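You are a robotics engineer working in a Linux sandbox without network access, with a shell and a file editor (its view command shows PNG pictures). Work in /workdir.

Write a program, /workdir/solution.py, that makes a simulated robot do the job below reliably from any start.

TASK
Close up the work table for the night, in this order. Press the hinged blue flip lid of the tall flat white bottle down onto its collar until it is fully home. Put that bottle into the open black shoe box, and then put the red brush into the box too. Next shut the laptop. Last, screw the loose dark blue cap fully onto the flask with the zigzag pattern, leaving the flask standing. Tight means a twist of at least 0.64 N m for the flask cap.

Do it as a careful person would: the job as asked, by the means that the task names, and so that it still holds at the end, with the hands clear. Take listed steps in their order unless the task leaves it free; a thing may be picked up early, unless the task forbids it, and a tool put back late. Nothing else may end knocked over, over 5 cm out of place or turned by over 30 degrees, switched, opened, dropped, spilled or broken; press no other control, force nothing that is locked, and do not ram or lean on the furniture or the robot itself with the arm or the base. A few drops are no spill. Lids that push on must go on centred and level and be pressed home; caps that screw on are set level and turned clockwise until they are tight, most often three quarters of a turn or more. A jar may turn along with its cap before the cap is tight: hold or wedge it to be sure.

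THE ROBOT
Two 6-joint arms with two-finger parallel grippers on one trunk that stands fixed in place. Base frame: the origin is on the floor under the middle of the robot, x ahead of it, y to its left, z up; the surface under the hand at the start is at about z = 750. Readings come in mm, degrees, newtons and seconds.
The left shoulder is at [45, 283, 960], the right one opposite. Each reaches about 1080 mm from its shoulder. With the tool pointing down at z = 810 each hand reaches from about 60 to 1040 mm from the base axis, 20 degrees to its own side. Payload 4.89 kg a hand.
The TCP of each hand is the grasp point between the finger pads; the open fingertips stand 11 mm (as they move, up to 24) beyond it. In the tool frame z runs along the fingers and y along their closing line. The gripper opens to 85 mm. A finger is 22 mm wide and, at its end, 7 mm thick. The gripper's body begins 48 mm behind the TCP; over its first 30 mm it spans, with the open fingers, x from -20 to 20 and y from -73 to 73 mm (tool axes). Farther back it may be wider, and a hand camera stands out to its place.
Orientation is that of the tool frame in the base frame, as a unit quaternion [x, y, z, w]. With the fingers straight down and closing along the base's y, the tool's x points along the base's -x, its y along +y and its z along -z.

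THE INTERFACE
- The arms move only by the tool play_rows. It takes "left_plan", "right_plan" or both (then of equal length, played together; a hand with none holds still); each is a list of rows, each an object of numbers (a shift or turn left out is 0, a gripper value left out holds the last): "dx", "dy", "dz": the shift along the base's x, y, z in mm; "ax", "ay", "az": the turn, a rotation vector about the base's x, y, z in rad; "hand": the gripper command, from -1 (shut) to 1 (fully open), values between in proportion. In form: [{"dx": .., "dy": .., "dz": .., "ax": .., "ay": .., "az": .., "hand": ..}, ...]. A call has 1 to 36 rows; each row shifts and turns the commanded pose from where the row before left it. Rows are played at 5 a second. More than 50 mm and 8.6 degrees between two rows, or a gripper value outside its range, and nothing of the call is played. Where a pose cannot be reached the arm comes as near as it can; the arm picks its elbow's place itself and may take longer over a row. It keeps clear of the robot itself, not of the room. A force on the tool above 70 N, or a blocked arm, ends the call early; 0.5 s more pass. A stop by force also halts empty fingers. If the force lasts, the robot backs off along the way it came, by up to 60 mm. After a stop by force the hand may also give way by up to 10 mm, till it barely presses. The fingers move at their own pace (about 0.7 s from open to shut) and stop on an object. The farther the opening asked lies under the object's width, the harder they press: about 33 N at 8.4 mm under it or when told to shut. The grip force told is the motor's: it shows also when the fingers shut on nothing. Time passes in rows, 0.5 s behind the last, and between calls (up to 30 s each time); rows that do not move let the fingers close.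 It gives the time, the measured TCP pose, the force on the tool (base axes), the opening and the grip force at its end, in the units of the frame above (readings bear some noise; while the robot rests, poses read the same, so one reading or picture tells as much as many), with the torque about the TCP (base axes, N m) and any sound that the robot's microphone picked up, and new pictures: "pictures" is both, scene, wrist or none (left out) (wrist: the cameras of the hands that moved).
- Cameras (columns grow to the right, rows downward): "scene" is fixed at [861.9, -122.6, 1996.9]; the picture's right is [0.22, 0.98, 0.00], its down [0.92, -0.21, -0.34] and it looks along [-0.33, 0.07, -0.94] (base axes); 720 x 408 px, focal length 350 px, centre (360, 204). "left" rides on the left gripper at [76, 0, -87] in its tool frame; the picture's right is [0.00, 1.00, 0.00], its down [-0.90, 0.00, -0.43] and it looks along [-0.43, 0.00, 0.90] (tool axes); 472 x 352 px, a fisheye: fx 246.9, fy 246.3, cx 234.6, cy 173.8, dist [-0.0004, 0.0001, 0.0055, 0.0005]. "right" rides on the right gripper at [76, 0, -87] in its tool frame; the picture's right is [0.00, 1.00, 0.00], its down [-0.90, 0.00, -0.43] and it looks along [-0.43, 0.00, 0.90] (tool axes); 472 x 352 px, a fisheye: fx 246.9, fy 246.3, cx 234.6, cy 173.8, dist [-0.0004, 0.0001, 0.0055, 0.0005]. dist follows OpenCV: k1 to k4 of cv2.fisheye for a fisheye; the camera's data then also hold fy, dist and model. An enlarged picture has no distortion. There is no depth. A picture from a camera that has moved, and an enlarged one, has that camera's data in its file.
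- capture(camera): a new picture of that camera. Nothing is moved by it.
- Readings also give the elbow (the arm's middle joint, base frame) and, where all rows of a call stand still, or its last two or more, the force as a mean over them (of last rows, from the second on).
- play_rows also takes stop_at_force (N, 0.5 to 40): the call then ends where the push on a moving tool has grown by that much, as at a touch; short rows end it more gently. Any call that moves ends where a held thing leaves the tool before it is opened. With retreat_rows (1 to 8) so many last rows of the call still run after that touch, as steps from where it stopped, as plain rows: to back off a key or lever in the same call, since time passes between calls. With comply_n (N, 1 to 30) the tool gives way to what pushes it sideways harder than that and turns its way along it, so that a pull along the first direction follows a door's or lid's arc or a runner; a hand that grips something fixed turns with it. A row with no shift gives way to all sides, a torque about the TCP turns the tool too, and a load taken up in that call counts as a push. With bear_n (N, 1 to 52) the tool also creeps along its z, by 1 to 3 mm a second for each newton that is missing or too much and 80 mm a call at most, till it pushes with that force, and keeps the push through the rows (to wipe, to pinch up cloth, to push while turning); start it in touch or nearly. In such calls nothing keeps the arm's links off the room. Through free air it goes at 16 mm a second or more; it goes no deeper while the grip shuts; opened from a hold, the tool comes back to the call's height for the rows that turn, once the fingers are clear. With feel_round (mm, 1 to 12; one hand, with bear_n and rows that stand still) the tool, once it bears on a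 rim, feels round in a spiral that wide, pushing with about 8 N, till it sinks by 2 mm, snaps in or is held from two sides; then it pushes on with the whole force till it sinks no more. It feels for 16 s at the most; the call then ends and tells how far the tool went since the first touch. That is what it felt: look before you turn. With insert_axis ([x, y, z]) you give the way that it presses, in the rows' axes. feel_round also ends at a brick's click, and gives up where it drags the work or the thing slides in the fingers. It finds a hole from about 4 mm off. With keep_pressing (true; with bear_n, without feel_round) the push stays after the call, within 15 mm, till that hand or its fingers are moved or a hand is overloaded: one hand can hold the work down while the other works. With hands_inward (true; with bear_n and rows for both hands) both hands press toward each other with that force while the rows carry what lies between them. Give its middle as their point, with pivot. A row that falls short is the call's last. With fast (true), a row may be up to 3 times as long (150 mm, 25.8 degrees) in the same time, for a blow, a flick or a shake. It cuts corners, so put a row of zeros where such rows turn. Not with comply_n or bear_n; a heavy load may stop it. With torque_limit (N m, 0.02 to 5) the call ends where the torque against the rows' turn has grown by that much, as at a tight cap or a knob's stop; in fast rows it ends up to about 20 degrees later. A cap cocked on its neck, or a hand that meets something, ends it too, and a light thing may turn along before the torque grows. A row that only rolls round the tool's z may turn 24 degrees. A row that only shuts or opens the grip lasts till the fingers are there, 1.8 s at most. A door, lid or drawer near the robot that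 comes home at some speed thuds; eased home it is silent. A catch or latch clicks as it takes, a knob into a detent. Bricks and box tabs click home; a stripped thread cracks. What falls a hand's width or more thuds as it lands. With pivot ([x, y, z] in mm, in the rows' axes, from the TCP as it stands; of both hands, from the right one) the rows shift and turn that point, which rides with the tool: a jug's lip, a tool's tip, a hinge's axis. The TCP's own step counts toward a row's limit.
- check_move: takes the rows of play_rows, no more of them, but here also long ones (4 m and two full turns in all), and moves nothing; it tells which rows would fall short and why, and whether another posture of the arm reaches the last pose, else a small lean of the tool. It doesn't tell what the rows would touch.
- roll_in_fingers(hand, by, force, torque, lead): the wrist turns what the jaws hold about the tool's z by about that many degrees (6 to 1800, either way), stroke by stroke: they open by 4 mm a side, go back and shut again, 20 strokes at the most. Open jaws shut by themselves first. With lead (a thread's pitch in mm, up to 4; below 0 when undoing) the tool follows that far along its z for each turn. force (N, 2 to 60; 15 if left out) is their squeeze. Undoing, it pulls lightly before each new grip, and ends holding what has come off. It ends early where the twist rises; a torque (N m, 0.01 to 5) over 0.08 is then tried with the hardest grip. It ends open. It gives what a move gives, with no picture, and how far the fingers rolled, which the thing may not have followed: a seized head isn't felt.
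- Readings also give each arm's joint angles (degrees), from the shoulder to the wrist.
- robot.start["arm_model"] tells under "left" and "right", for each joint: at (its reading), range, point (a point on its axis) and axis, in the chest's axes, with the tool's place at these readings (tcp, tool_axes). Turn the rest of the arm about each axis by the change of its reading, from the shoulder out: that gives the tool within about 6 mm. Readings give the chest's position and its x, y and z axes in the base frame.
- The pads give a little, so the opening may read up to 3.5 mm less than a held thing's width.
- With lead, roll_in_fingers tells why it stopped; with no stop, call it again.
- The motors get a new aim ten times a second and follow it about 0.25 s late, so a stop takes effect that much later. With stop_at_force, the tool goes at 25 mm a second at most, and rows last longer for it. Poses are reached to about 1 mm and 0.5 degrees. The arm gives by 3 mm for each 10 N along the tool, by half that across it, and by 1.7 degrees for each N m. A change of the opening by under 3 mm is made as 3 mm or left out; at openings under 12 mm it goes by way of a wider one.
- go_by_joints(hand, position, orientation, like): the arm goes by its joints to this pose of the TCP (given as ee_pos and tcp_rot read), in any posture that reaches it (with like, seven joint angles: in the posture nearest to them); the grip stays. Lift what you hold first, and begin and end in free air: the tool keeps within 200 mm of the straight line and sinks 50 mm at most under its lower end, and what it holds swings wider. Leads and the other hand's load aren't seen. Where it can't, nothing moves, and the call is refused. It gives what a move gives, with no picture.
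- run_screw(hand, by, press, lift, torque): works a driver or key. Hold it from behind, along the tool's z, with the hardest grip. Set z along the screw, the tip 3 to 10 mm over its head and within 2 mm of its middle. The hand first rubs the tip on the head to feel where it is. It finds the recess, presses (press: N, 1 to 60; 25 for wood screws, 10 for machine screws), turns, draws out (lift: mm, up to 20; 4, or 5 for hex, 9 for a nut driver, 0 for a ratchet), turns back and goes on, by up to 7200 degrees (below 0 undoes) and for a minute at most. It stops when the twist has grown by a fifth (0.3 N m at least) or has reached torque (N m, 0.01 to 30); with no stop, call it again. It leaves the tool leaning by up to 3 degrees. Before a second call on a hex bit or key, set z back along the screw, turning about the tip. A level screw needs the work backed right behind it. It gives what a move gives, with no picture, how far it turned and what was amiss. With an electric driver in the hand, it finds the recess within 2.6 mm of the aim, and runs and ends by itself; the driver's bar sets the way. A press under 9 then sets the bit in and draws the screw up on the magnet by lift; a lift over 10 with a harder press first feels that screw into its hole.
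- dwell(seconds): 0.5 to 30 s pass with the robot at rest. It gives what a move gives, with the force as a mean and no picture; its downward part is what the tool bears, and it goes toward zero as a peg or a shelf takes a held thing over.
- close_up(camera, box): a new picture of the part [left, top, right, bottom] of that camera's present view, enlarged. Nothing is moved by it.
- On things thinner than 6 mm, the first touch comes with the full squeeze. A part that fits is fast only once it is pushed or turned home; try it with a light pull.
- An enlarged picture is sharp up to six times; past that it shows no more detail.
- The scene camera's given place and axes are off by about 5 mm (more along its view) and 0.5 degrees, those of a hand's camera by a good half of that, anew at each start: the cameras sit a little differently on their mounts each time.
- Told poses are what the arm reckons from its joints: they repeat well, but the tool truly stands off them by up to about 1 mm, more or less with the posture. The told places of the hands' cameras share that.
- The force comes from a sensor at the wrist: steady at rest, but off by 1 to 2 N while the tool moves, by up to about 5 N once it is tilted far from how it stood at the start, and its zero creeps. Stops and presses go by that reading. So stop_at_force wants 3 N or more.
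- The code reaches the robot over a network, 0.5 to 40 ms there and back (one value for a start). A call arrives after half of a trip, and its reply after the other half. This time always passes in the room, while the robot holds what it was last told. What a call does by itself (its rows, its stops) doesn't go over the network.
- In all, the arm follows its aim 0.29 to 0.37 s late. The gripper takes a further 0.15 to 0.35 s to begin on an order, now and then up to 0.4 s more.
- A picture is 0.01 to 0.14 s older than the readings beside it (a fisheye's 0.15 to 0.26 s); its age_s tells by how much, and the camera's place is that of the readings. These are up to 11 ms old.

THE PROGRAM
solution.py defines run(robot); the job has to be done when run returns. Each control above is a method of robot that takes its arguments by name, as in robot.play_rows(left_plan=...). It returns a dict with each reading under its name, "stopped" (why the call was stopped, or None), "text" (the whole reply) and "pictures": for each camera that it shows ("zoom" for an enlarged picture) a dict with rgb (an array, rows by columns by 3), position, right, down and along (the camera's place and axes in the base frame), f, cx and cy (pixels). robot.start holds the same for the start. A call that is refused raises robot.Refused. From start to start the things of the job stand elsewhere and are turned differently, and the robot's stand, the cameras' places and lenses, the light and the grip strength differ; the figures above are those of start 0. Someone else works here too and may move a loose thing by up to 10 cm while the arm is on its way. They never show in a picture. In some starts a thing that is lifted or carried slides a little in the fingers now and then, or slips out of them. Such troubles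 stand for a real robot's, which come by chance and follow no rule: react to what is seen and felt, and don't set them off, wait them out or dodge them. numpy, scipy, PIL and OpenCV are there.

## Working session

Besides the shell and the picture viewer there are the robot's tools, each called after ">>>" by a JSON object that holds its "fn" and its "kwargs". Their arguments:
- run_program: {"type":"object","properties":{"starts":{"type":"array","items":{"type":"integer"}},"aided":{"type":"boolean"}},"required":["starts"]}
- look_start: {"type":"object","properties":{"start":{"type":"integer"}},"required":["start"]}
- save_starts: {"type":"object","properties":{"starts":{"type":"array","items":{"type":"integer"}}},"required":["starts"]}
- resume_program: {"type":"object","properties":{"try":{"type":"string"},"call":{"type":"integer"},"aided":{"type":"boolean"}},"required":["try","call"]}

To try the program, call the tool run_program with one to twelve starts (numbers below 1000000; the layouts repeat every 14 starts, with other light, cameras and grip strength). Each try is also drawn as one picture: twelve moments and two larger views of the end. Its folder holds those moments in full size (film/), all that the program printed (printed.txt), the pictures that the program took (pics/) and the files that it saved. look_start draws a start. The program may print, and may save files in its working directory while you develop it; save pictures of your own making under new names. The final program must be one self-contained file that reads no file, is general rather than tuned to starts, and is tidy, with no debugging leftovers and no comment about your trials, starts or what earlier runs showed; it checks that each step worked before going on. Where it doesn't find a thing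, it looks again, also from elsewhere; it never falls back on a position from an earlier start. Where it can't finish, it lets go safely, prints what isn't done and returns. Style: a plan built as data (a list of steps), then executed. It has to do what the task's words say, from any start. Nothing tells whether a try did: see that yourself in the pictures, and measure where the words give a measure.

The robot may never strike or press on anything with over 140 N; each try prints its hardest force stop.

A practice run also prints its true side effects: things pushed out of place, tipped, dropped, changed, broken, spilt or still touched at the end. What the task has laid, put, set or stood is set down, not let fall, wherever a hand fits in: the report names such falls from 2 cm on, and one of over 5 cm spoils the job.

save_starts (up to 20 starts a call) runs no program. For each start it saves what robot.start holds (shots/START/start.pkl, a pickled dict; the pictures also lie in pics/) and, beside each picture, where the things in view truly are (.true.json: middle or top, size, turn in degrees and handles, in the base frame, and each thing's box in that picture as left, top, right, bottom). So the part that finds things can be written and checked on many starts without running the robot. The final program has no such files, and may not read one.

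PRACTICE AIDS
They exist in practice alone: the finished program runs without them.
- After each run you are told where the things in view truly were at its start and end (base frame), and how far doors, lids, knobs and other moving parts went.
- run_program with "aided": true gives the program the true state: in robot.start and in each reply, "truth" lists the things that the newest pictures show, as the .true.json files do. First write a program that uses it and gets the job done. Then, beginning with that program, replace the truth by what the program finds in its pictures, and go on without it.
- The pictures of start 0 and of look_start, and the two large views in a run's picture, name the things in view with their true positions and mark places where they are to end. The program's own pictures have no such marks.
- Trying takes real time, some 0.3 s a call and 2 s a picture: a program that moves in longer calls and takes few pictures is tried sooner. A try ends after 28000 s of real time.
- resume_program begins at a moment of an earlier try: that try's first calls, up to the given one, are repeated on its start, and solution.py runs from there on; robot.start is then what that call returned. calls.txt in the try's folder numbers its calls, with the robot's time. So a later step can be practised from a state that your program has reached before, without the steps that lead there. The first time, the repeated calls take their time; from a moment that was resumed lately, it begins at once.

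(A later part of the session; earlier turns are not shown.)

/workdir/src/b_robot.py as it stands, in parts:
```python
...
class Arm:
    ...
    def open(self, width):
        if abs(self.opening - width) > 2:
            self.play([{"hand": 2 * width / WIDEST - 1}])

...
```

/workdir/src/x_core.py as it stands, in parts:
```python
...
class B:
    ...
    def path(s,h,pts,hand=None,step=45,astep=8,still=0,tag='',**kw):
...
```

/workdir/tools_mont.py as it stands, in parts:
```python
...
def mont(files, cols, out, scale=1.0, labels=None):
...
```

>>> {"fn": "run_program", "kwargs": {"starts": [14,15,16,17,18,19,20], "aided": true}}

```text
start 14: the program ran to its end; ended at 104 s after 72 calls; force stops 0; side effects: none; picture: runs/013_start14/film.png
truly, at the start (base frame, mm): cream cleaner flip lid middle [360.0, 52.0, 974.0], turned to 110.0 degrees (shut 0.0, open 150.0); cream cleaner middle [385.0, 35.0, 853.0], turned 56.0 degrees; shoe box middle [456.0, 375.0, 808.0], turned -173.0 degrees; red sole brush middle [726.0, 9.0, 770.0], turned 78.0 degrees; laptop lid middle [778.0, 268.0, 866.0], turned to 111.0 degrees (shut 0.0, open 111.0); zigzag-patterned flask middle [522.0, -465.0, 850.0], turned 49.0 degrees; foam cleaner pump middle [696.0, 77.0, 908.0], slid to -0.0 (shut 0.0, open 13.0); pump collar middle [700.0, 79.0, 823.0], turned -60.0 degrees; steel bowl middle [737.0, -144.0, 798.0], turned 90.0 degrees; flask cap middle [500.0, -350.0, 761.0], turned 90.0 degrees; foam cleaner bottle middle [700.0, 79.0, 812.0], turned -60.0 degrees
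truly, at the end (base frame, mm): cream cleaner flip lid middle [360.0, 52.0, 974.0], turned to 110.0 degrees (shut 0.0, open 150.0); cream cleaner middle [385.0, 35.0, 853.0], turned 56.0 degrees; shoe box middle [456.0, 375.0, 808.0], turned -173.0 degrees; red sole brush middle [726.0, 9.0, 770.0], turned 78.0 degrees; laptop lid middle [778.0, 268.0, 866.0], turned to 111.0 degrees (shut 0.0, open 111.0); zigzag-patterned flask middle [522.0, -465.0, 850.0], turned 49.0 degrees; foam cleaner pump middle [696.0, 77.0, 908.0], slid to -0.0 (shut 0.0, open 13.0); pump collar middle [700.0, 79.0, 823.0], turned -60.0 degrees; foam cleaner bottle middle [700.0, 79.0, 812.0], turned -60.0 degrees; steel bowl middle [737.0, -144.0, 798.0], turned 90.0 degrees; long-handled scouring brush middle [882.0, 38.0, 767.0], turned 83.0 degrees; laptop esc key middle [819.0, 120.0, 765.0], slid to -0.0 (shut 0.0, open 2.0); laptop grave key middle [834.0, 115.0, 765.0], slid to -0.0 (shut 0.0, open 2.0); laptop f one key middle [824.0, 138.0, 765.0], slid to -0.0 (shut 0.0, open 2.0); laptop tab key middle [854.0, 115.0, 765.0], slid to -0.0 (shut 0.0, open 2.0); laptop one key middle [839.0, 134.0, 765.0], slid to -0.0 (shut 0.0, open 2.0)
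truly, parts that move: cream cleaner flip lid turns from 0 (shut) to 150 (open) degrees: 110 at the start, 110 to 110 on the way, 110 at the end; laptop lid turns from 0 (shut) to 111 (open) degrees: 111 at the start, 111 to 111 on the way, 111 at the end; foam cleaner pump slides from 0 (shut) to 13 (open) mm: -0 at the start, -0 to -0 on the way, -0 at the end; laptop esc key slides from 0 (shut) to 2 (open) mm: -0 at the start, -0 to -0 on the way, -0 at the end; laptop f one key slides from 0 (shut) to 2 (open) mm: -0 at the start, -0 to -0 on the way, -0 at the end; laptop f two key slides from 0 (shut) to 2 (open) mm: -0 at the start, -0 to -0 on the way, -0 at the end; laptop grave key slides from 0 (shut) to 2 (open) mm: -0 at the start, -0 to -0 on the way, -0 at the end; laptop one key slides from 0 (shut) to 2 (open) mm: -0 at the start, -0 to -0 on the way, -0 at the end

start 15: the program ran to its end; ended at 112 s after 80 calls; force stops 0; side effects: none; picture: runs/013_start15/film.png
truly, at the start (base frame, mm): cream cleaner flip lid middle [514.0, 150.0, 974.0], turned to 110.0 degrees (shut 0.0, open 150.0); cream cleaner middle [543.0, 141.0, 853.0], turned 74.0 degrees; shoe box middle [435.0, 434.0, 808.0], turned -165.0 degrees; red sole brush middle [676.0, 9.0, 770.0], turned 78.0 degrees; laptop lid middle [728.0, 268.0, 866.0], turned to 111.0 degrees (shut 0.0, open 111.0); zigzag-patterned flask middle [453.0, -151.0, 850.0], turned 52.0 degrees; foam cleaner pump middle [646.0, 77.0, 908.0], slid to -0.0 (shut 0.0, open 13.0); pump collar middle [650.0, 79.0, 823.0], turned -60.0 degrees
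truly, at the end (base frame, mm): cream cleaner middle [543.0, 141.0, 853.0], turned 74.0 degrees; shoe box middle [435.0, 434.0, 808.0], turned -165.0 degrees; red sole brush middle [676.0, 9.0, 770.0], turned 78.0 degrees; laptop lid middle [728.0, 268.0, 866.0], turned to 111.0 degrees (shut 0.0, open 111.0); zigzag-patterned flask middle [453.0, -151.0, 850.0], turned 52.0 degrees; foam cleaner pump middle [646.0, 77.0, 908.0], slid to -0.0 (shut 0.0, open 13.0); pump collar middle [650.0, 79.0, 823.0], turned -60.0 degrees; foam cleaner bottle middle [650.0, 79.0, 812.0], turned -60.0 degrees; steel bowl middle [687.0, -144.0, 798.0], turned 90.0 degrees; long-handled scouring brush middle [832.0, 38.0, 767.0], turned 83.0 degrees; laptop grave key middle [784.0, 115.0, 765.0], slid to -0.0 (shut 0.0, open 2.0); laptop tab key middle [804.0, 115.0, 765.0], slid to -0.0 (shut 0.0, open 2.0); laptop one key middle [789.0, 134.0, 765.0], slid to -0.0 (shut 0.0, open 2.0); laptop caps key middle [824.0, 112.0, 765.0], slid to -0.0 (shut 0.0, open 2.0); laptop q key middle [810.0, 137.0, 765.0], slid to -0.0 (shut 0.0, open 2.0); laptop two key middle [794.0, 152.0, 765.0], slid to -0.0 (shut 0.0, open 2.0)
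truly, parts that move: cream cleaner flip lid turns from 0 (shut) to 150 (open) degrees: 110 at the start, 110 to 110 on the way, 110 at the end; laptop lid turns from 0 (shut) to 111 (open) degrees: 111 at the start, 111 to 111 on the way, 111 at the end; foam cleaner pump slides from 0 (shut) to 13 (open) mm: -0 at the start, -0 to -0 on the way, -0 at the end; laptop tab key slides from 0 (shut) to 2 (open) mm: -0 at the start, -0 to -0 on the way, -0 at the end; laptop caps key slides from 0 (shut) to 2 (open) mm: -0 at the start, -0 to -0 on the way, -0 at the end; laptop shift key slides from 0 (shut) to 2 (open) mm: -0 at the start, -0 to -0 on the way, -0 at the end; laptop grave key slides from 0 (shut) to 2 (open) mm: -0 at the start, -0 to -0 on the way, -0 at the end; laptop one key slides from 0 (shut) to 2 (open) mm: -0 at the start, -0 to -0 on the way, -0 at the end

start 16: the program ran to its end; ended at 101 s after 72 calls; force stops 0; side effects: none; picture: runs/013_start16/film.png
truly, at the start (base frame, mm): cream cleaner flip lid middle [496.0, -111.0, 974.0], turned to 110.0 degrees (shut 0.0, open 150.0); cream cleaner middle [488.0, -140.0, 853.0], turned -15.0 degrees; shoe box middle [509.0, 306.0, 808.0], turned -146.0 degrees; red sole brush middle [676.0, 9.0, 770.0], turned 78.0 degrees; laptop lid middle [728.0, 268.0, 866.0], turned to 111.0 degrees (shut 0.0, open 111.0); zigzag-patterned flask middle [412.0, -243.0, 850.0], turned -95.0 degrees; foam cleaner pump middle [646.0, 77.0, 908.0], slid to -0.0 (shut 0.0, open 13.0); pump collar middle [650.0, 79.0, 823.0], turned -60.0 degrees; steel bowl middle [687.0, -144.0, 798.0], turned 90.0 degrees
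truly, at the end (base frame, mm): cream cleaner flip lid middle [496.0, -111.0, 974.0], turned to 110.0 degrees (shut 0.0, open 150.0); cream cleaner middle [488.0, -140.0, 853.0], turned -15.0 degrees; shoe box middle [509.0, 306.0, 808.0], turned -146.0 degrees; red sole brush middle [676.0, 9.0, 770.0], turned 78.0 degrees; laptop lid middle [728.0, 268.0, 866.0], turned to 111.0 degrees (shut 0.0, open 111.0); zigzag-patterned flask middle [412.0, -243.0, 850.0], turned -95.0 degrees; foam cleaner pump middle [646.0, 77.0, 908.0], slid to -0.0 (shut 0.0, open 13.0); pump collar middle [650.0, 79.0, 823.0], turned -60.0 degrees; foam cleaner bottle middle [650.0, 79.0, 812.0], turned -60.0 degrees; steel bowl middle [687.0, -144.0, 798.0], turned 90.0 degrees; long-handled scouring brush middle [832.0, 38.0, 767.0], turned 83.0 degrees; laptop grave key middle [784.0, 115.0, 765.0], slid to -0.0 (shut 0.0, open 2.0); laptop tab key middle [804.0, 115.0, 765.0], slid to -0.0 (shut 0.0, open 2.0); laptop one key middle [789.0, 134.0, 765.0], slid to -0.0 (shut 0.0, open 2.0); laptop caps key middle [824.0, 112.0, 765.0], slid to -0.0 (shut 0.0, open 2.0); laptop q key middle [810.0, 137.0, 765.0], slid to -0.0 (shut 0.0, open 2.0)
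truly, parts that move: cream cleaner flip lid turns from 0 (shut) to 150 (open) degrees: 110 at the start, 110 to 110 on the way, 110 at the end; laptop lid turns from 0 (shut) to 111 (open) degrees: 111 at the start, 111 to 111 on the way, 111 at the end; foam cleaner pump slides from 0 (shut) to 13 (open) mm: -0 at the start, -0 to -0 on the way, -0 at the end; laptop grave key slides from 0 (shut) to 2 (open) mm: -0 at the start, -0 to -0 on the way, -0 at the end; laptop one key slides from 0 (shut) to 2 (open) mm: -0 at the start, -0 to -0 on the way, -0 at the end; laptop two key slides from 0 (shut) to 2 (open) mm: -0 at the start, -0 to -0 on the way, -0 at the end; laptop three key slides from 0 (shut) to 2 (open) mm: -0 at the start, -0 to -0 on the way, -0 at the end; laptop tab key slides from 0 (shut) to 2 (open) mm: -0 at the start, -0 to -0 on the way, -0 at the end

start 17: the program ran to its end; ended at 116 s after 81 calls; force stops 0; side effects: none; picture: runs/013_start17/film.png
truly, at the start (base frame, mm): cream cleaner flip lid middle [499.0, -156.0, 974.0], turned to 110.0 degrees (shut 0.0, open 150.0); cream cleaner middle [471.0, -168.0, 853.0], turned -66.0 degrees; shoe box middle [433.0, 177.0, 808.0], turned -104.0 degrees; red sole brush middle [676.0, 9.0, 770.0], turned 78.0 degrees; laptop lid middle [728.0, 268.0, 866.0], turned to 111.0 degrees (shut 0.0, open 111.0); zigzag-patterned flask middle [345.0, -115.0, 850.0], turned -173.0 degrees; foam cleaner pump middle [646.0, 77.0, 908.0], slid to -0.0 (shut 0.0, open 13.0); pump collar middle [650.0, 79.0, 823.0], turned -60.0 degrees; foam cleaner bottle middle [650.0, 79.0, 812.0], turned -60.0 degrees
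truly, at the end (base frame, mm): cream cleaner flip lid middle [499.0, -156.0, 974.0], turned to 110.0 degrees (shut 0.0, open 150.0); cream cleaner middle [471.0, -168.0, 853.0], turned -66.0 degrees; shoe box middle [433.0, 177.0, 808.0], turned -104.0 degrees; red sole brush middle [676.0, 9.0, 770.0], turned 78.0 degrees; laptop lid middle [728.0, 268.0, 866.0], turned to 111.0 degrees (shut 0.0, open 111.0); zigzag-patterned flask middle [345.0, -115.0, 850.0], turned -173.0 degrees; foam cleaner pump middle [646.0, 77.0, 908.0], slid to -0.0 (shut 0.0, open 13.0); pump collar middle [650.0, 79.0, 823.0], turned -60.0 degrees; foam cleaner bottle middle [650.0, 79.0, 812.0], turned -60.0 degrees; steel bowl middle [687.0, -144.0, 798.0], turned 90.0 degrees; long-handled scouring brush middle [832.0, 38.0, 767.0], turned 83.0 degrees; laptop esc key middle [769.0, 120.0, 765.0], slid to -0.0 (shut 0.0, open 2.0); laptop grave key middle [784.0, 115.0, 765.0], slid to -0.0 (shut 0.0, open 2.0); laptop f one key middle [774.0, 138.0, 765.0], slid to -0.0 (shut 0.0, open 2.0); laptop tab key middle [804.0, 115.0, 765.0], slid to -0.0 (shut 0.0, open 2.0); laptop one key middle [789.0, 134.0, 765.0], slid to -0.0 (shut 0.0, open 2.0)
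truly, parts that move: cream cleaner flip lid turns from 0 (shut) to 150 (open) degrees: 110 at the start, 110 to 110 on the way, 110 at the end; laptop lid turns from 0 (shut) to 111 (open) degrees: 111 at the start, 111 to 111 on the way, 111 at the end; foam cleaner pump slides from 0 (shut) to 13 (open) mm: -0 at the start, -0 to -0 on the way, -0 at the end; laptop esc key slides from 0 (shut) to 2 (open) mm: -0 at the start, -0 to -0 on the way, -0 at the end; laptop f one key slides from 0 (shut) to 2 (open) mm: -0 at the start, -0 to -0 on the way, -0 at the end; laptop f two key slides from 0 (shut) to 2 (open) mm: -0 at the start, -0 to -0 on the way, -0 at the end; laptop grave key slides from 0 (shut) to 2 (open) mm: -0 at the start, -0 to -0 on the way, -0 at the end; laptop one key slides from 0 (shut) to 2 (open) mm: -0 at the start, -0 to -0 on the way, -0 at the end

start 18: the program ran to its end; ended at 115 s after 80 calls; force stops 0; side effects: none; picture: runs/013_start18/film.png
truly, at the start (base frame, mm): cream cleaner flip lid middle [431.0, 109.0, 974.0], turned to 110.0 degrees (shut 0.0, open 150.0); cream cleaner middle [431.0, 79.0, 853.0], turned -1.0 degrees; shoe box middle [429.0, 289.0, 808.0], turned 103.0 degrees; red sole brush middle [676.0, 59.0, 770.0], turned 78.0 degrees; laptop lid middle [728.0, 318.0, 866.0], turned to 111.0 degrees (shut 0.0, open 111.0); zigzag-patterned flask middle [436.0, -89.0, 850.0], turned -26.0 degrees; foam cleaner pump middle [646.0, 127.0, 908.0], slid to -0.0 (shut 0.0, open 13.0); pump collar middle [650.0, 129.0, 823.0], turned -60.0 degrees; steel bowl middle [687.0, -94.0, 798.0], turned 90.0 degrees; flask cap middle [450.0, -300.0, 761.0], turned 90.0 degrees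; narrow detail brush middle [682.0, -277.0, 755.0], turned 107.0 degrees; foam cleaner bottle middle [650.0, 129.0, 812.0], turned -60.0 degrees
truly, at the end (base frame, mm): cream cleaner flip lid middle [431.0, 109.0, 974.0], turned to 110.0 degrees (shut 0.0, open 150.0); cream cleaner middle [431.0, 79.0, 853.0], turned -1.0 degrees; shoe box middle [429.0, 289.0, 808.0], turned 103.0 degrees; red sole brush middle [676.0, 59.0, 770.0], turned 78.0 degrees; laptop lid middle [728.0, 318.0, 866.0], turned to 111.0 degrees (shut 0.0, open 111.0); zigzag-patterned flask middle [436.0, -89.0, 850.0], turned -26.0 degrees; foam cleaner pump middle [646.0, 127.0, 908.0], slid to -0.0 (shut 0.0, open 13.0); pump collar middle [650.0, 129.0, 823.0], turned -60.0 degrees; foam cleaner bottle middle [650.0, 129.0, 812.0], turned -60.0 degrees; steel bowl middle [687.0, -94.0, 798.0], turned 90.0 degrees; long-handled scouring brush middle [832.0, 88.0, 767.0], turned 83.0 degrees; laptop grave key middle [784.0, 165.0, 765.0], slid to -0.0 (shut 0.0, open 2.0); laptop tab key middle [804.0, 165.0, 765.0], slid to -0.0 (shut 0.0, open 2.0); laptop one key middle [789.0, 184.0, 765.0], slid to -0.0 (shut 0.0, open 2.0); laptop caps key middle [824.0, 162.0, 765.0], slid to -0.0 (shut 0.0, open 2.0); laptop q key middle [810.0, 187.0, 765.0], slid to -0.0 (shut 0.0, open 2.0)
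truly, parts that move: cream cleaner flip lid turns from 0 (shut) to 150 (open) degrees: 110 at the start, 110 to 110 on the way, 110 at the end; laptop lid turns from 0 (shut) to 111 (open) degrees: 111 at the start, 111 to 111 on the way, 111 at the end; foam cleaner pump slides from 0 (shut) to 13 (open) mm: -0 at the start, -0 to -0 on the way, -0 at the end; laptop tab key slides from 0 (shut) to 2 (open) mm: -0 at the start, -0 to -0 on the way, -0 at the end; laptop caps key slides from 0 (shut) to 2 (open) mm: -0 at the start, -0 to -0 on the way, -0 at the end; laptop shift key slides from 0 (shut) to 2 (open) mm: -0 at the start, -0 to -0 on the way, -0 at the end; laptop grave key slides from 0 (shut) to 2 (open) mm: -0 at the start, -0 to -0 on the way, -0 at the end; laptop one key slides from 0 (shut) to 2 (open) mm: -0 at the start, -0 to -0 on the way, -0 at the end

start 19: the program ran to its end; ended at 109 s after 76 calls; force stops 0; side effects: none; picture: runs/013_start19/film.png
truly, at the start (base frame, mm): cream cleaner flip lid middle [389.0, -5.0, 974.0], turned to 110.0 degrees (shut 0.0, open 150.0); cream cleaner middle [415.0, 11.0, 853.0], turned 121.0 degrees; shoe box middle [397.0, 332.0, 808.0], turned -172.0 degrees; red sole brush middle [676.0, 9.0, 770.0], turned 78.0 degrees; laptop lid middle [728.0, 268.0, 866.0], turned to 111.0 degrees (shut 0.0, open 111.0); zigzag-patterned flask middle [376.0, -235.0, 850.0], turned -119.0 degrees; foam cleaner pump middle [646.0, 77.0, 908.0], slid to -0.0 (shut 0.0, open 13.0); pump collar middle [650.0, 79.0, 823.0], turned -60.0 degrees
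truly, at the end (base frame, mm): cream cleaner flip lid middle [389.0, -5.0, 974.0], turned to 110.0 degrees (shut 0.0, open 150.0); cream cleaner middle [415.0, 11.0, 853.0], turned 121.0 degrees; shoe box middle [397.0, 332.0, 808.0], turned -172.0 degrees; red sole brush middle [676.0, 9.0, 770.0], turned 78.0 degrees; laptop lid middle [728.0, 268.0, 866.0], turned to 111.0 degrees (shut 0.0, open 111.0); zigzag-patterned flask middle [376.0, -235.0, 850.0], turned -119.0 degrees; foam cleaner pump middle [646.0, 77.0, 908.0], slid to -0.0 (shut 0.0, open 13.0); pump collar middle [650.0, 79.0, 823.0], turned -60.0 degrees; foam cleaner bottle middle [650.0, 79.0, 812.0], turned -60.0 degrees; steel bowl middle [687.0, -144.0, 798.0], turned 90.0 degrees; long-handled scouring brush middle [832.0, 38.0, 767.0], turned 83.0 degrees; laptop esc key middle [769.0, 120.0, 765.0], slid to -0.0 (shut 0.0, open 2.0); laptop grave key middle [784.0, 115.0, 765.0], slid to -0.0 (shut 0.0, open 2.0); laptop f one key middle [774.0, 138.0, 765.0], slid to -0.0 (shut 0.0, open 2.0); laptop tab key middle [804.0, 115.0, 765.0], slid to -0.0 (shut 0.0, open 2.0); laptop one key middle [789.0, 134.0, 765.0], slid to -0.0 (shut 0.0, open 2.0)
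truly, parts that move: cream cleaner flip lid turns from 0 (shut) to 150 (open) degrees: 110 at the start, 110 to 110 on the way, 110 at the end; laptop lid turns from 0 (shut) to 111 (open) degrees: 111 at the start, 111 to 111 on the way, 111 at the end; foam cleaner pump slides from 0 (shut) to 13 (open) mm: -0 at the start, -0 to -0 on the way, -0 at the end; laptop esc key slides from 0 (shut) to 2 (open) mm: -0 at the start, -0 to -0 on the way, -0 at the end; laptop f one key slides from 0 (shut) to 2 (open) mm: -0 at the start, -0 to -0 on the way, -0 at the end; laptop f two key slides from 0 (shut) to 2 (open) mm: -0 at the start, -0 to -0 on the way, -0 at the end; laptop grave key slides from 0 (shut) to 2 (open) mm: -0 at the start, -0 to -0 on the way, -0 at the end; laptop one key slides from 0 (shut) to 2 (open) mm: -0 at the start, -0 to -0 on the way, -0 at the end

start 20: the program ran to its end; ended at 112 s after 79 calls; force stops 0; side effects: none; picture: runs/013_start20/film.png
truly, at the start (base frame, mm): cream cleaner flip lid middle [504.0, -11.0, 974.0], turned to 110.0 degrees (shut 0.0, open 150.0); cream cleaner middle [534.0, -11.0, 853.0], turned 90.0 degrees; shoe box middle [596.0, 355.0, 808.0], turned 90.0 degrees; red sole brush middle [676.0, -41.0, 770.0], turned 78.0 degrees; laptop lid middle [728.0, 218.0, 866.0], turned to 111.0 degrees (shut 0.0, open 111.0); zigzag-patterned flask middle [392.0, -107.0, 850.0], turned -31.0 degrees; foam cleaner pump middle [646.0, 27.0, 908.0], slid to -0.0 (shut 0.0, open 13.0); pump collar middle [650.0, 29.0, 823.0], turned -60.0 degrees; steel bowl middle [687.0, -194.0, 798.0], turned 90.0 degrees; foam cleaner bottle middle [650.0, 29.0, 812.0], turned -60.0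 degrees
truly, at the end (base frame, mm): cream cleaner flip lid middle [504.0, -11.0, 974.0], turned to 110.0 degrees (shut 0.0, open 150.0); cream cleaner middle [534.0, -11.0, 853.0], turned 90.0 degrees; shoe box middle [596.0, 355.0, 808.0], turned 90.0 degrees; red sole brush middle [676.0, -41.0, 770.0], turned 78.0 degrees; laptop lid middle [728.0, 218.0, 866.0], turned to 111.0 degrees (shut 0.0, open 111.0); zigzag-patterned flask middle [392.0, -107.0, 850.0], turned -31.0 degrees; foam cleaner pump middle [646.0, 27.0, 908.0], slid to -0.0 (shut 0.0, open 13.0); pump collar middle [650.0, 29.0, 823.0], turned -60.0 degrees; foam cleaner bottle middle [650.0, 29.0, 812.0], turned -60.0 degrees; steel bowl middle [687.0, -194.0, 798.0], turned 90.0 degrees; long-handled scouring brush middle [832.0, -12.0, 767.0], turned 83.0 degrees; laptop esc key middle [769.0, 70.0, 765.0], slid to -0.0 (shut 0.0, open 2.0); laptop grave key middle [784.0, 65.0, 765.0], slid to -0.0 (shut 0.0, open 2.0); laptop tab key middle [804.0, 65.0, 765.0], slid to -0.0 (shut 0.0, open 2.0); laptop f one key middle [774.0, 88.0, 765.0], slid to -0.0 (shut 0.0, open 2.0); laptop one key middle [789.0, 84.0, 765.0], slid to -0.0 (shut 0.0, open 2.0)
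truly, parts that move: cream cleaner flip lid turns from 0 (shut) to 150 (open) degrees: 110 at the start, 110 to 110 on the way, 110 at the end; laptop lid turns from 0 (shut) to 111 (open) degrees: 111 at the start, 111 to 111 on the way, 111 at the end; foam cleaner pump slides from 0 (shut) to 13 (open) mm: -0 at the start, -0 to -0 on the way, -0 at the end; laptop f one key slides from 0 (shut) to 2 (open) mm: -0 at the start, -0 to -0 on the way, -0 at the end; laptop esc key slides from 0 (shut) to 2 (open) mm: -0 at the start, -0 to -0 on the way, -0 at the end; laptop f three key slides from 0 (shut) to 2 (open) mm: -0 at the start, -0 to -0 on the way, -0 at the end; laptop f four key slides from 0 (shut) to 2 (open) mm: -0 at the start, -0 to -0 on the way, -0 at the end; laptop one key slides from 0 (shut) to 2 (open) mm: -0 at the start, -0 to -0 on the way, -0 at the end
```

>>> {"fn": "run_program", "kwargs": {"starts": [21,22,23,24,25,26,27], "aided": true}}

```text
start 21: the program ran to its end; ended at 115 s after 80 calls; force stops 0; side effects: none; picture: runs/014_start21/film.png
truly, at the start (base frame, mm): cream cleaner flip lid middle [309.0, 92.0, 974.0], turned to 110.0 degrees (shut 0.0, open 150.0); cream cleaner middle [339.0, 94.0, 853.0], turned 93.0 degrees; shoe box middle [398.0, 338.0, 808.0], turned -44.0 degrees; red sole brush middle [676.0, 9.0, 770.0], turned 78.0 degrees; laptop lid middle [728.0, 268.0, 866.0], turned to 111.0 degrees (shut 0.0, open 111.0); zigzag-patterned flask middle [470.0, -91.0, 850.0], turned -54.0 degrees; foam cleaner pump middle [646.0, 77.0, 908.0], slid to -0.0 (shut 0.0, open 13.0); pump collar middle [650.0, 79.0, 823.0], turned -60.0 degrees
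truly, at the end (base frame, mm): cream cleaner flip lid middle [309.0, 92.0, 974.0], turned to 110.0 degrees (shut 0.0, open 150.0); cream cleaner middle [339.0, 94.0, 853.0], turned 93.0 degrees; shoe box middle [398.0, 338.0, 808.0], turned -44.0 degrees; red sole brush middle [676.0, 9.0, 770.0], turned 78.0 degrees; laptop lid middle [728.0, 268.0, 866.0], turned to 111.0 degrees (shut 0.0, open 111.0); zigzag-patterned flask middle [470.0, -91.0, 850.0], turned -54.0 degrees; foam cleaner pump middle [646.0, 77.0, 908.0], slid to -0.0 (shut 0.0, open 13.0); pump collar middle [650.0, 79.0, 823.0], turned -60.0 degrees; foam cleaner bottle middle [650.0, 79.0, 812.0], turned -60.0 degrees; steel bowl middle [687.0, -144.0, 798.0], turned 90.0 degrees; long-handled scouring brush middle [832.0, 38.0, 767.0], turned 83.0 degrees; laptop grave key middle [784.0, 115.0, 765.0], slid to -0.0 (shut 0.0, open 2.0); laptop tab key middle [804.0, 115.0, 765.0], slid to -0.0 (shut 0.0, open 2.0); laptop one key middle [789.0, 134.0, 765.0], slid to -0.0 (shut 0.0, open 2.0); laptop caps key middle [824.0, 112.0, 765.0], slid to -0.0 (shut 0.0, open 2.0); laptop q key middle [810.0, 137.0, 765.0], slid to -0.0 (shut 0.0, open 2.0)
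truly, parts that move: cream cleaner flip lid turns from 0 (shut) to 150 (open) degrees: 110 at the start, 110 to 110 on the way, 110 at the end; laptop lid turns from 0 (shut) to 111 (open) degrees: 111 at the start, 111 to 111 on the way, 111 at the end; foam cleaner pump slides from 0 (shut) to 13 (open) mm: -0 at the start, -0 to -0 on the way, -0 at the end; laptop grave key slides from 0 (shut) to 2 (open) mm: -0 at the start, -0 to -0 on the way, -0 at the end; laptop one key slides from 0 (shut) to 2 (open) mm: -0 at the start, -0 to -0 on the way, -0 at the end; laptop two key slides from 0 (shut) to 2 (open) mm: -0 at the start, -0 to -0 on the way, -0 at the end; laptop three key slides from 0 (shut) to 2 (open) mm: -0 at the start, -0 to -0 on the way, -0 at the end; laptop tab key slides from 0 (shut) to 2 (open) mm: -0 at the start, -0 to -0 on the way, -0 at the end

start 22: the program ran to its end; ended at 114 s after 80 calls; force stops 0; side effects: none; picture: runs/014_start22/film.png
truly, at the start (base frame, mm): cream cleaner flip lid middle [545.0, -30.0, 974.0], turned to 110.0 degrees (shut 0.0, open 150.0); cream cleaner middle [570.0, -13.0, 853.0], turned 123.0 degrees; shoe box middle [538.0, 328.0, 808.0], turned 130.0 degrees; red sole brush middle [726.0, 9.0, 770.0], turned 78.0 degrees; laptop lid middle [778.0, 268.0, 866.0], turned to 111.0 degrees (shut 0.0, open 111.0); zigzag-patterned flask middle [434.0, -146.0, 850.0], turned -143.0 degrees; foam cleaner pump middle [696.0, 77.0, 908.0], slid to -0.0 (shut 0.0, open 13.0); flask cap middle [500.0, -350.0, 761.0], turned 90.0 degrees; steel bowl middle [737.0, -144.0, 798.0], turned 90.0 degrees
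truly, at the end (base frame, mm): cream cleaner flip lid middle [545.0, -30.0, 974.0], turned to 110.0 degrees (shut 0.0, open 150.0); cream cleaner middle [570.0, -13.0, 853.0], turned 123.0 degrees; shoe box middle [538.0, 328.0, 808.0], turned 130.0 degrees; red sole brush middle [726.0, 9.0, 770.0], turned 78.0 degrees; laptop lid middle [778.0, 268.0, 866.0], turned to 111.0 degrees (shut 0.0, open 111.0); zigzag-patterned flask middle [434.0, -146.0, 850.0], turned -143.0 degrees; foam cleaner pump middle [696.0, 77.0, 908.0], slid to -0.0 (shut 0.0, open 13.0); pump collar middle [700.0, 79.0, 823.0], turned -60.0 degrees; foam cleaner bottle middle [700.0, 79.0, 812.0], turned -60.0 degrees; steel bowl middle [737.0, -144.0, 798.0], turned 90.0 degrees; long-handled scouring brush middle [882.0, 38.0, 767.0], turned 83.0 degrees; laptop esc key middle [819.0, 120.0, 765.0], slid to -0.0 (shut 0.0, open 2.0); laptop grave key middle [834.0, 115.0, 765.0], slid to -0.0 (shut 0.0, open 2.0); laptop f one key middle [824.0, 138.0, 765.0], slid to -0.0 (shut 0.0, open 2.0); laptop tab key middle [854.0, 115.0, 765.0], slid to -0.0 (shut 0.0, open 2.0); laptop one key middle [839.0, 134.0, 765.0], slid to -0.0 (shut 0.0, open 2.0)
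truly, parts that move: cream cleaner flip lid turns from 0 (shut) to 150 (open) degrees: 110 at the start, 110 to 110 on the way, 110 at the end; laptop lid turns from 0 (shut) to 111 (open) degrees: 111 at the start, 111 to 111 on the way, 111 at the end; foam cleaner pump slides from 0 (shut) to 13 (open) mm: -0 at the start, -0 to -0 on the way, -0 at the end; laptop esc key slides from 0 (shut) to 2 (open) mm: -0 at the start, -0 to -0 on the way, -0 at the end; laptop f one key slides from 0 (shut) to 2 (open) mm: -0 at the start, -0 to -0 on the way, -0 at the end; laptop f two key slides from 0 (shut) to 2 (open) mm: -0 at the start, -0 to -0 on the way, -0 at the end; laptop grave key slides from 0 (shut) to 2 (open) mm: -0 at the start, -0 to -0 on the way, -0 at the end; laptop f three key slides from 0 (shut) to 2 (open) mm: -0 at the start, -0 to -0 on the way, -0 at the end

start 23: the program ran to its end; ended at 114 s after 80 calls; force stops 0; side effects: none; picture: runs/014_start23/film.png
truly, at the start (base frame, mm): cream cleaner flip lid middle [325.0, 116.0, 974.0], turned to 110.0 degrees (shut 0.0, open 150.0); cream cleaner middle [296.0, 125.0, 853.0], turned -107.0 degrees; shoe box middle [529.0, 395.0, 808.0], turned 167.0 degrees; red sole brush middle [676.0, 59.0, 770.0], turned 78.0 degrees; laptop lid middle [728.0, 318.0, 866.0], turned to 111.0 degrees (shut 0.0, open 111.0); zigzag-patterned flask middle [474.0, -95.0, 850.0], turned -126.0 degrees; foam cleaner pump middle [646.0, 127.0, 908.0], slid to -0.0 (shut 0.0, open 13.0); pump collar middle [650.0, 129.0, 823.0], turned -60.0 degrees
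truly, at the end (base frame, mm): cream cleaner flip lid middle [325.0, 116.0, 974.0], turned to 110.0 degrees (shut 0.0, open 150.0); cream cleaner middle [296.0, 125.0, 853.0], turned -107.0 degrees; shoe box middle [529.0, 395.0, 808.0], turned 167.0 degrees; red sole brush middle [676.0, 59.0, 770.0], turned 78.0 degrees; laptop lid middle [728.0, 318.0, 866.0], turned to 111.0 degrees (shut 0.0, open 111.0); zigzag-patterned flask middle [474.0, -95.0, 850.0], turned -126.0 degrees; foam cleaner pump middle [646.0, 127.0, 908.0], slid to -0.0 (shut 0.0, open 13.0); pump collar middle [650.0, 129.0, 823.0], turned -60.0 degrees; foam cleaner bottle middle [650.0, 129.0, 812.0], turned -60.0 degrees; steel bowl middle [687.0, -94.0, 798.0], turned 90.0 degrees; long-handled scouring brush middle [832.0, 88.0, 767.0], turned 83.0 degrees; laptop grave key middle [784.0, 165.0, 765.0], slid to -0.0 (shut 0.0, open 2.0); laptop tab key middle [804.0, 165.0, 765.0], slid to -0.0 (shut 0.0, open 2.0); laptop one key middle [789.0, 184.0, 765.0], slid to -0.0 (shut 0.0, open 2.0); laptop caps key middle [824.0, 162.0, 765.0], slid to -0.0 (shut 0.0, open 2.0); laptop q key middle [810.0, 187.0, 765.0], slid to -0.0 (shut 0.0, open 2.0)
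truly, parts that move: cream cleaner flip lid turns from 0 (shut) to 150 (open) degrees: 110 at the start, 110 to 110 on the way, 110 at the end; laptop lid turns from 0 (shut) to 111 (open) degrees: 111 at the start, 111 to 111 on the way, 111 at the end; foam cleaner pump slides from 0 (shut) to 13 (open) mm: -0 at the start, -0 to -0 on the way, -0 at the end; laptop tab key slides from 0 (shut) to 2 (open) mm: -0 at the start, -0 to -0 on the way, -0 at the end; laptop caps key slides from 0 (shut) to 2 (open) mm: -0 at the start, -0 to -0 on the way, -0 at the end; laptop shift key slides from 0 (shut) to 2 (open) mm: -0 at the start, -0 to -0 on the way, -0 at the end; laptop grave key slides from 0 (shut) to 2 (open) mm: -0 at the start, -0 to -0 on the way, -0 at the end; laptop one key slides from 0 (shut) to 2 (open) mm: -0 at the start, -0 to -0 on the way, -0 at the end

start 24: the program ran to its end; ended at 114 s after 80 calls; force stops 0; side effects: none; picture: runs/014_start24/film.png
truly, at the start (base frame, mm): cream cleaner flip lid middle [373.0, -214.0, 974.0], turned to 110.0 degrees (shut 0.0, open 150.0); cream cleaner middle [343.0, -220.0, 853.0], turned -78.0 degrees; shoe box middle [428.0, 386.0, 808.0], turned -39.0 degrees; red sole brush middle [676.0, 9.0, 770.0], turned 78.0 degrees; laptop lid middle [728.0, 268.0, 866.0], turned to 111.0 degrees (shut 0.0, open 111.0); zigzag-patterned flask middle [434.0, -89.0, 850.0], turned -152.0 degrees; foam cleaner pump middle [646.0, 77.0, 908.0], slid to -0.0 (shut 0.0, open 13.0); pump collar middle [650.0, 79.0, 823.0], turned -60.0 degrees; foam cleaner bottle middle [650.0, 79.0, 812.0], turned -60.0 degrees
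truly, at the end (base frame, mm): cream cleaner flip lid middle [373.0, -214.0, 974.0], turned to 110.0 degrees (shut 0.0, open 150.0); cream cleaner middle [343.0, -220.0, 853.0], turned -78.0 degrees; shoe box middle [428.0, 386.0, 808.0], turned -39.0 degrees; red sole brush middle [676.0, 9.0, 770.0], turned 78.0 degrees; laptop lid middle [728.0, 268.0, 866.0], turned to 111.0 degrees (shut 0.0, open 111.0); zigzag-patterned flask middle [434.0, -89.0, 850.0], turned -152.0 degrees; foam cleaner pump middle [646.0, 77.0, 908.0], slid to -0.0 (shut 0.0, open 13.0); pump collar middle [650.0, 79.0, 823.0], turned -60.0 degrees; foam cleaner bottle middle [650.0, 79.0, 812.0], turned -60.0 degrees; steel bowl middle [687.0, -144.0, 798.0], turned 90.0 degrees; long-handled scouring brush middle [832.0, 38.0, 767.0], turned 83.0 degrees; laptop esc key middle [769.0, 120.0, 765.0], slid to -0.0 (shut 0.0, open 2.0); laptop grave key middle [784.0, 115.0, 765.0], slid to -0.0 (shut 0.0, open 2.0); laptop f one key middle [774.0, 138.0, 765.0], slid to -0.0 (shut 0.0, open 2.0); laptop tab key middle [804.0, 115.0, 765.0], slid to -0.0 (shut 0.0, open 2.0); laptop one key middle [789.0, 134.0, 765.0], slid to -0.0 (shut 0.0, open 2.0)
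truly, parts that move: cream cleaner flip lid turns from 0 (shut) to 150 (open) degrees: 110 at the start, 110 to 110 on the way, 110 at the end; laptop lid turns from 0 (shut) to 111 (open) degrees: 111 at the start, 111 to 111 on the way, 111 at the end; foam cleaner pump slides from 0 (shut) to 13 (open) mm: -0 at the start, -0 to -0 on the way, -0 at the end; laptop esc key slides from 0 (shut) to 2 (open) mm: -0 at the start, -0 to -0 on the way, -0 at the end; laptop f one key slides from 0 (shut) to 2 (open) mm: -0 at the start, -0 to -0 on the way, -0 at the end; laptop f two key slides from 0 (shut) to 2 (open) mm: -0 at the start, -0 to -0 on the way, -0 at the end; laptop grave key slides from 0 (shut) to 2 (open) mm: -0 at the start, -0 to -0 on the way, -0 at the end; laptop one key slides from 0 (shut) to 2 (open) mm: -0 at the start, -0 to -0 on the way, -0 at the end

start 25: the program ran to its end; ended at 96 s after 68 calls; force stops 0; side effects: none; picture: runs/014_start25/film.png
truly, at the start (base frame, mm): cream cleaner flip lid middle [481.0, -114.0, 974.0], turned to 110.0 degrees (shut 0.0, open 150.0); cream cleaner middle [463.0, -139.0, 853.0], turned -36.0 degrees; shoe box middle [497.0, 350.0, 808.0], turned -56.0 degrees; red sole brush middle [618.0, 124.0, 770.0], turned 97.0 degrees; laptop lid middle [778.0, 218.0, 866.0], turned to 111.0 degrees (shut 0.0, open 111.0); zigzag-patterned flask middle [467.0, -489.0, 850.0], turned -102.0 degrees; foam cleaner pump middle [696.0, 27.0, 908.0], slid to -0.0 (shut 0.0, open 13.0); pump collar middle [700.0, 29.0, 823.0], turned -60.0 degrees; tongue of the black left trainer middle [748.0, -631.0, 838.0], turned to -0.0 degrees (shut 0.0, open 50.0); stiff nylon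 shoe brush middle [725.0, -458.0, 768.0], turned 99.0 degrees; flask cap middle [500.0, -400.0, 761.0], turned 90.0 degrees; horsehair shoe brush middle [721.0, -526.0, 772.0], turned 99.0 degrees; narrow detail brush middle [732.0, -377.0, 755.0], turned 107.0 degrees; foam cleaner bottle middle [700.0, 29.0, 812.0], turned -60.0 degrees; steel bowl middle [737.0, -194.0, 798.0], turned 90.0 degrees; black left trainer middle [746.0, -629.0, 811.0], turned 98.0 degrees
truly, at the end (base frame, mm): cream cleaner flip lid middle [481.0, -114.0, 974.0], turned to 110.0 degrees (shut 0.0, open 150.0); cream cleaner middle [463.0, -139.0, 853.0], turned -36.0 degrees; shoe box middle [497.0, 350.0, 808.0], turned -56.0 degrees; red sole brush middle [618.0, 124.0, 770.0], turned 97.0 degrees; laptop lid middle [778.0, 218.0, 866.0], turned to 111.0 degrees (shut 0.0, open 111.0); zigzag-patterned flask middle [467.0, -489.0, 850.0], turned -102.0 degrees; foam cleaner pump middle [696.0, 27.0, 908.0], slid to -0.0 (shut 0.0, open 13.0); pump collar middle [700.0, 29.0, 823.0], turned -60.0 degrees; foam cleaner bottle middle [700.0, 29.0, 812.0], turned -60.0 degrees; laptop esc key middle [819.0, 70.0, 765.0], slid to -0.0 (shut 0.0, open 2.0); laptop f one key middle [824.0, 88.0, 765.0], slid to -0.0 (shut 0.0, open 2.0); laptop f two key middle [829.0, 106.0, 765.0], slid to -0.0 (shut 0.0, open 2.0); laptop grave key middle [834.0, 65.0, 765.0], slid to -0.0 (shut 0.0, open 2.0); laptop f three key middle [834.0, 124.0, 765.0], slid to -0.0 (shut 0.0, open 2.0); long-handled scouring brush middle [882.0, -12.0, 767.0], turned 83.0 degrees; laptop one key middle [839.0, 84.0, 765.0], slid to -0.0 (shut 0.0, open 2.0)
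truly, parts that move: cream cleaner flip lid turns from 0 (shut) to 150 (open) degrees: 110 at the start, 110 to 110 on the way, 110 at the end; laptop lid turns from 0 (shut) to 111 (open) degrees: 111 at the start, 111 to 111 on the way, 111 at the end; foam cleaner pump slides from 0 (shut) to 13 (open) mm: -0 at the start, -0 to -0 on the way, -0 at the end; tongue of the black left trainer turns from 0 (shut) to 50 (open) degrees: -0 at the start, -0 to -0 on the way, -0 at the end; laptop grave key slides from 0 (shut) to 2 (open) mm: -0 at the start, -0 to -0 on the way, -0 at the end; laptop one key slides from 0 (shut) to 2 (open) mm: -0 at the start, -0 to -0 on the way, -0 at the end; laptop two key slides from 0 (shut) to 2 (open) mm: -0 at the start, -0 to -0 on the way, -0 at the end; laptop three key slides from 0 (shut) to 2 (open) mm: -0 at the start, -0 to -0 on the way, -0 at the end

start 26: the program ran to its end; ended at 112 s after 80 calls; force stops 0; side effects: none; picture: runs/014_start26/film.png
truly, at the start (base frame, mm): cream cleaner flip lid middle [328.0, -4.0, 974.0], turned to 110.0 degrees (shut 0.0, open 150.0); cream cleaner middle [345.0, 21.0, 853.0], turned 146.0 degrees; shoe box middle [505.0, 381.0, 808.0], turned 146.0 degrees; red sole brush middle [676.0, 9.0, 770.0], turned 78.0 degrees; laptop lid middle [728.0, 268.0, 866.0], turned to 111.0 degrees (shut 0.0, open 111.0); zigzag-patterned flask middle [515.0, -148.0, 850.0], turned 91.0 degrees; foam cleaner pump middle [646.0, 77.0, 908.0], slid to -0.0 (shut 0.0, open 13.0); pump collar middle [650.0, 79.0, 823.0], turned -60.0 degrees; steel bowl middle [687.0, -144.0, 798.0], turned 90.0 degrees; foam cleaner bottle middle [650.0, 79.0, 812.0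], turned -60.0 degrees
truly, at the end (base frame, mm): cream cleaner flip lid middle [328.0, -4.0, 974.0], turned to 110.0 degrees (shut 0.0, open 150.0); cream cleaner middle [345.0, 21.0, 853.0], turned 146.0 degrees; shoe box middle [505.0, 381.0, 808.0], turned 146.0 degrees; red sole brush middle [676.0, 9.0, 770.0], turned 78.0 degrees; laptop lid middle [728.0, 268.0, 866.0], turned to 111.0 degrees (shut 0.0, open 111.0); zigzag-patterned flask middle [515.0, -148.0, 850.0], turned 91.0 degrees; foam cleaner pump middle [646.0, 77.0, 908.0], slid to -0.0 (shut 0.0, open 13.0); pump collar middle [650.0, 79.0, 823.0], turned -60.0 degrees; foam cleaner bottle middle [650.0, 79.0, 812.0], turned -60.0 degrees; steel bowl middle [687.0, -144.0, 798.0], turned 90.0 degrees; long-handled scouring brush middle [832.0, 38.0, 767.0], turned 83.0 degrees; laptop grave key middle [784.0, 115.0, 765.0], slid to -0.0 (shut 0.0, open 2.0); laptop tab key middle [804.0, 115.0, 765.0], slid to -0.0 (shut 0.0, open 2.0); laptop one key middle [789.0, 134.0, 765.0], slid to -0.0 (shut 0.0, open 2.0); laptop caps key middle [824.0, 112.0, 765.0], slid to -0.0 (shut 0.0, open 2.0); laptop q key middle [810.0, 137.0, 765.0], slid to -0.0 (shut 0.0, open 2.0)
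truly, parts that move: cream cleaner flip lid turns from 0 (shut) to 150 (open) degrees: 110 at the start, 110 to 110 on the way, 110 at the end; laptop lid turns from 0 (shut) to 111 (open) degrees: 111 at the start, 111 to 111 on the way, 111 at the end; foam cleaner pump slides from 0 (shut) to 13 (open) mm: -0 at the start, -0 to -0 on the way, -0 at the end; laptop grave key slides from 0 (shut) to 2 (open) mm: -0 at the start, -0 to -0 on the way, -0 at the end; laptop one key slides from 0 (shut) to 2 (open) mm: -0 at the start, -0 to -0 on the way, -0 at the end; laptop two key slides from 0 (shut) to 2 (open) mm: -0 at the start, -0 to -0 on the way, -0 at the end; laptop three key slides from 0 (shut) to 2 (open) mm: -0 at the start, -0 to -0 on the way, -0 at the end; laptop tab key slides from 0 (shut) to 2 (open) mm: -0 at the start, -0 to -0 on the way, -0 at the end

start 27: the program ran to its end; ended at 108 s after 80 calls; force stops 0; side effects: none; picture: runs/014_start27/film.png
truly, at the start (base frame, mm): cream cleaner flip lid middle [512.0, 210.0, 974.0], turned to 110.0 degrees (shut 0.0, open 150.0); cream cleaner middle [508.0, 180.0, 853.0], turned -7.0 degrees; shoe box middle [472.0, 423.0, 808.0], turned 159.0 degrees; red sole brush middle [726.0, 9.0, 770.0], turned 78.0 degrees; laptop lid middle [778.0, 268.0, 866.0], turned to 111.0 degrees (shut 0.0, open 111.0); zigzag-patterned flask middle [497.0, -146.0, 850.0], turned -86.0 degrees; foam cleaner pump middle [696.0, 77.0, 908.0], slid to -0.0 (shut 0.0, open 13.0); steel bowl middle [737.0, -144.0, 798.0], turned 90.0 degrees; pump collar middle [700.0, 79.0, 823.0], turned -60.0 degrees; flask cap middle [500.0, -350.0, 761.0], turned 90.0 degrees; foam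 cleaner bottle middle [700.0, 79.0, 812.0], turned -60.0 degrees; narrow detail brush middle [732.0, -327.0, 755.0], turned 107.0 degrees
truly, at the end (base frame, mm): cream cleaner flip lid middle [512.0, 210.0, 974.0], turned to 110.0 degrees (shut 0.0, open 150.0); cream cleaner middle [508.0, 180.0, 853.0], turned -7.0 degrees; shoe box middle [472.0, 423.0, 808.0], turned 159.0 degrees; red sole brush middle [726.0, 9.0, 770.0], turned 78.0 degrees; laptop lid middle [778.0, 268.0, 866.0], turned to 111.0 degrees (shut 0.0, open 111.0); zigzag-patterned flask middle [497.0, -146.0, 850.0], turned -86.0 degrees; foam cleaner pump middle [696.0, 77.0, 908.0], slid to -0.0 (shut 0.0, open 13.0); pump collar middle [700.0, 79.0, 823.0], turned -60.0 degrees; foam cleaner bottle middle [700.0, 79.0, 812.0], turned -60.0 degrees; steel bowl middle [737.0, -144.0, 798.0], turned 90.0 degrees; long-handled scouring brush middle [882.0, 38.0, 767.0], turned 83.0 degrees; laptop grave key middle [834.0, 115.0, 765.0], slid to -0.0 (shut 0.0, open 2.0); laptop tab key middle [854.0, 115.0, 765.0], slid to -0.0 (shut 0.0, open 2.0); laptop one key middle [839.0, 134.0, 765.0], slid to -0.0 (shut 0.0, open 2.0); laptop caps key middle [874.0, 112.0, 765.0], slid to -0.0 (shut 0.0, open 2.0); laptop q key middle [860.0, 137.0, 765.0], slid to -0.0 (shut 0.0, open 2.0)
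truly, parts that move: cream cleaner flip lid turns from 0 (shut) to 150 (open) degrees: 110 at the start, 110 to 110 on the way, 110 at the end; laptop lid turns from 0 (shut) to 111 (open) degrees: 111 at the start, 111 to 111 on the way, 111 at the end; foam cleaner pump slides from 0 (shut) to 13 (open) mm: -0 at the start, -0 to -0 on the way, -0 at the end; laptop tab key slides from 0 (shut) to 2 (open) mm: -0 at the start, -0 to -0 on the way, -0 at the end; laptop caps key slides from 0 (shut) to 2 (open) mm: -0 at the start, -0 to -0 on the way, -0 at the end; laptop shift key slides from 0 (shut) to 2 (open) mm: -0 at the start, -0 to -0 on the way, -0 at the end; laptop space key slides from 0 (shut) to 2 (open) mm: -0 at the start, -0 to -0 on the way, -0 at the end; laptop grave key slides from 0 (shut) to 2 (open) mm: -0 at the start, -0 to -0 on the way, -0 at the end
```

```bash
cd /workdir
cat > data.py <<'EOF'
import glob,pickle
def load(i):
    return pickle.load(open(glob.glob(f'/workdir/runs/01[34]_start{i}/data.pkl')[0],'rb'))
ALL=range(14,28)
EOF
cat > tmp/t7.py <<'EOF'
import sys; sys.path.insert(0,'/workdir')
from data import *; from tools_mont import mont
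ims=[];lab=[]
for i in ALL:
    out,T=load(i)
    s=[o for o in out if o[0]=='survey']
    ims.append(s[2][2]['rgb'][...,::-1].copy()); lab.append(i)
mont(ims,4,'tmp/m.png',0.8,lab)
out,T=load(18)
mont([o[2]['rgb'][:352,:,::-1].copy() for o in out if not o[0].endswith('zoom')],5,'tmp/m2.png',0.62,[o[0]+o[1] for o in out if not o[0].endswith('zoom')])
EOF
python3 tmp/t7.py
```

```text
(no output)
```

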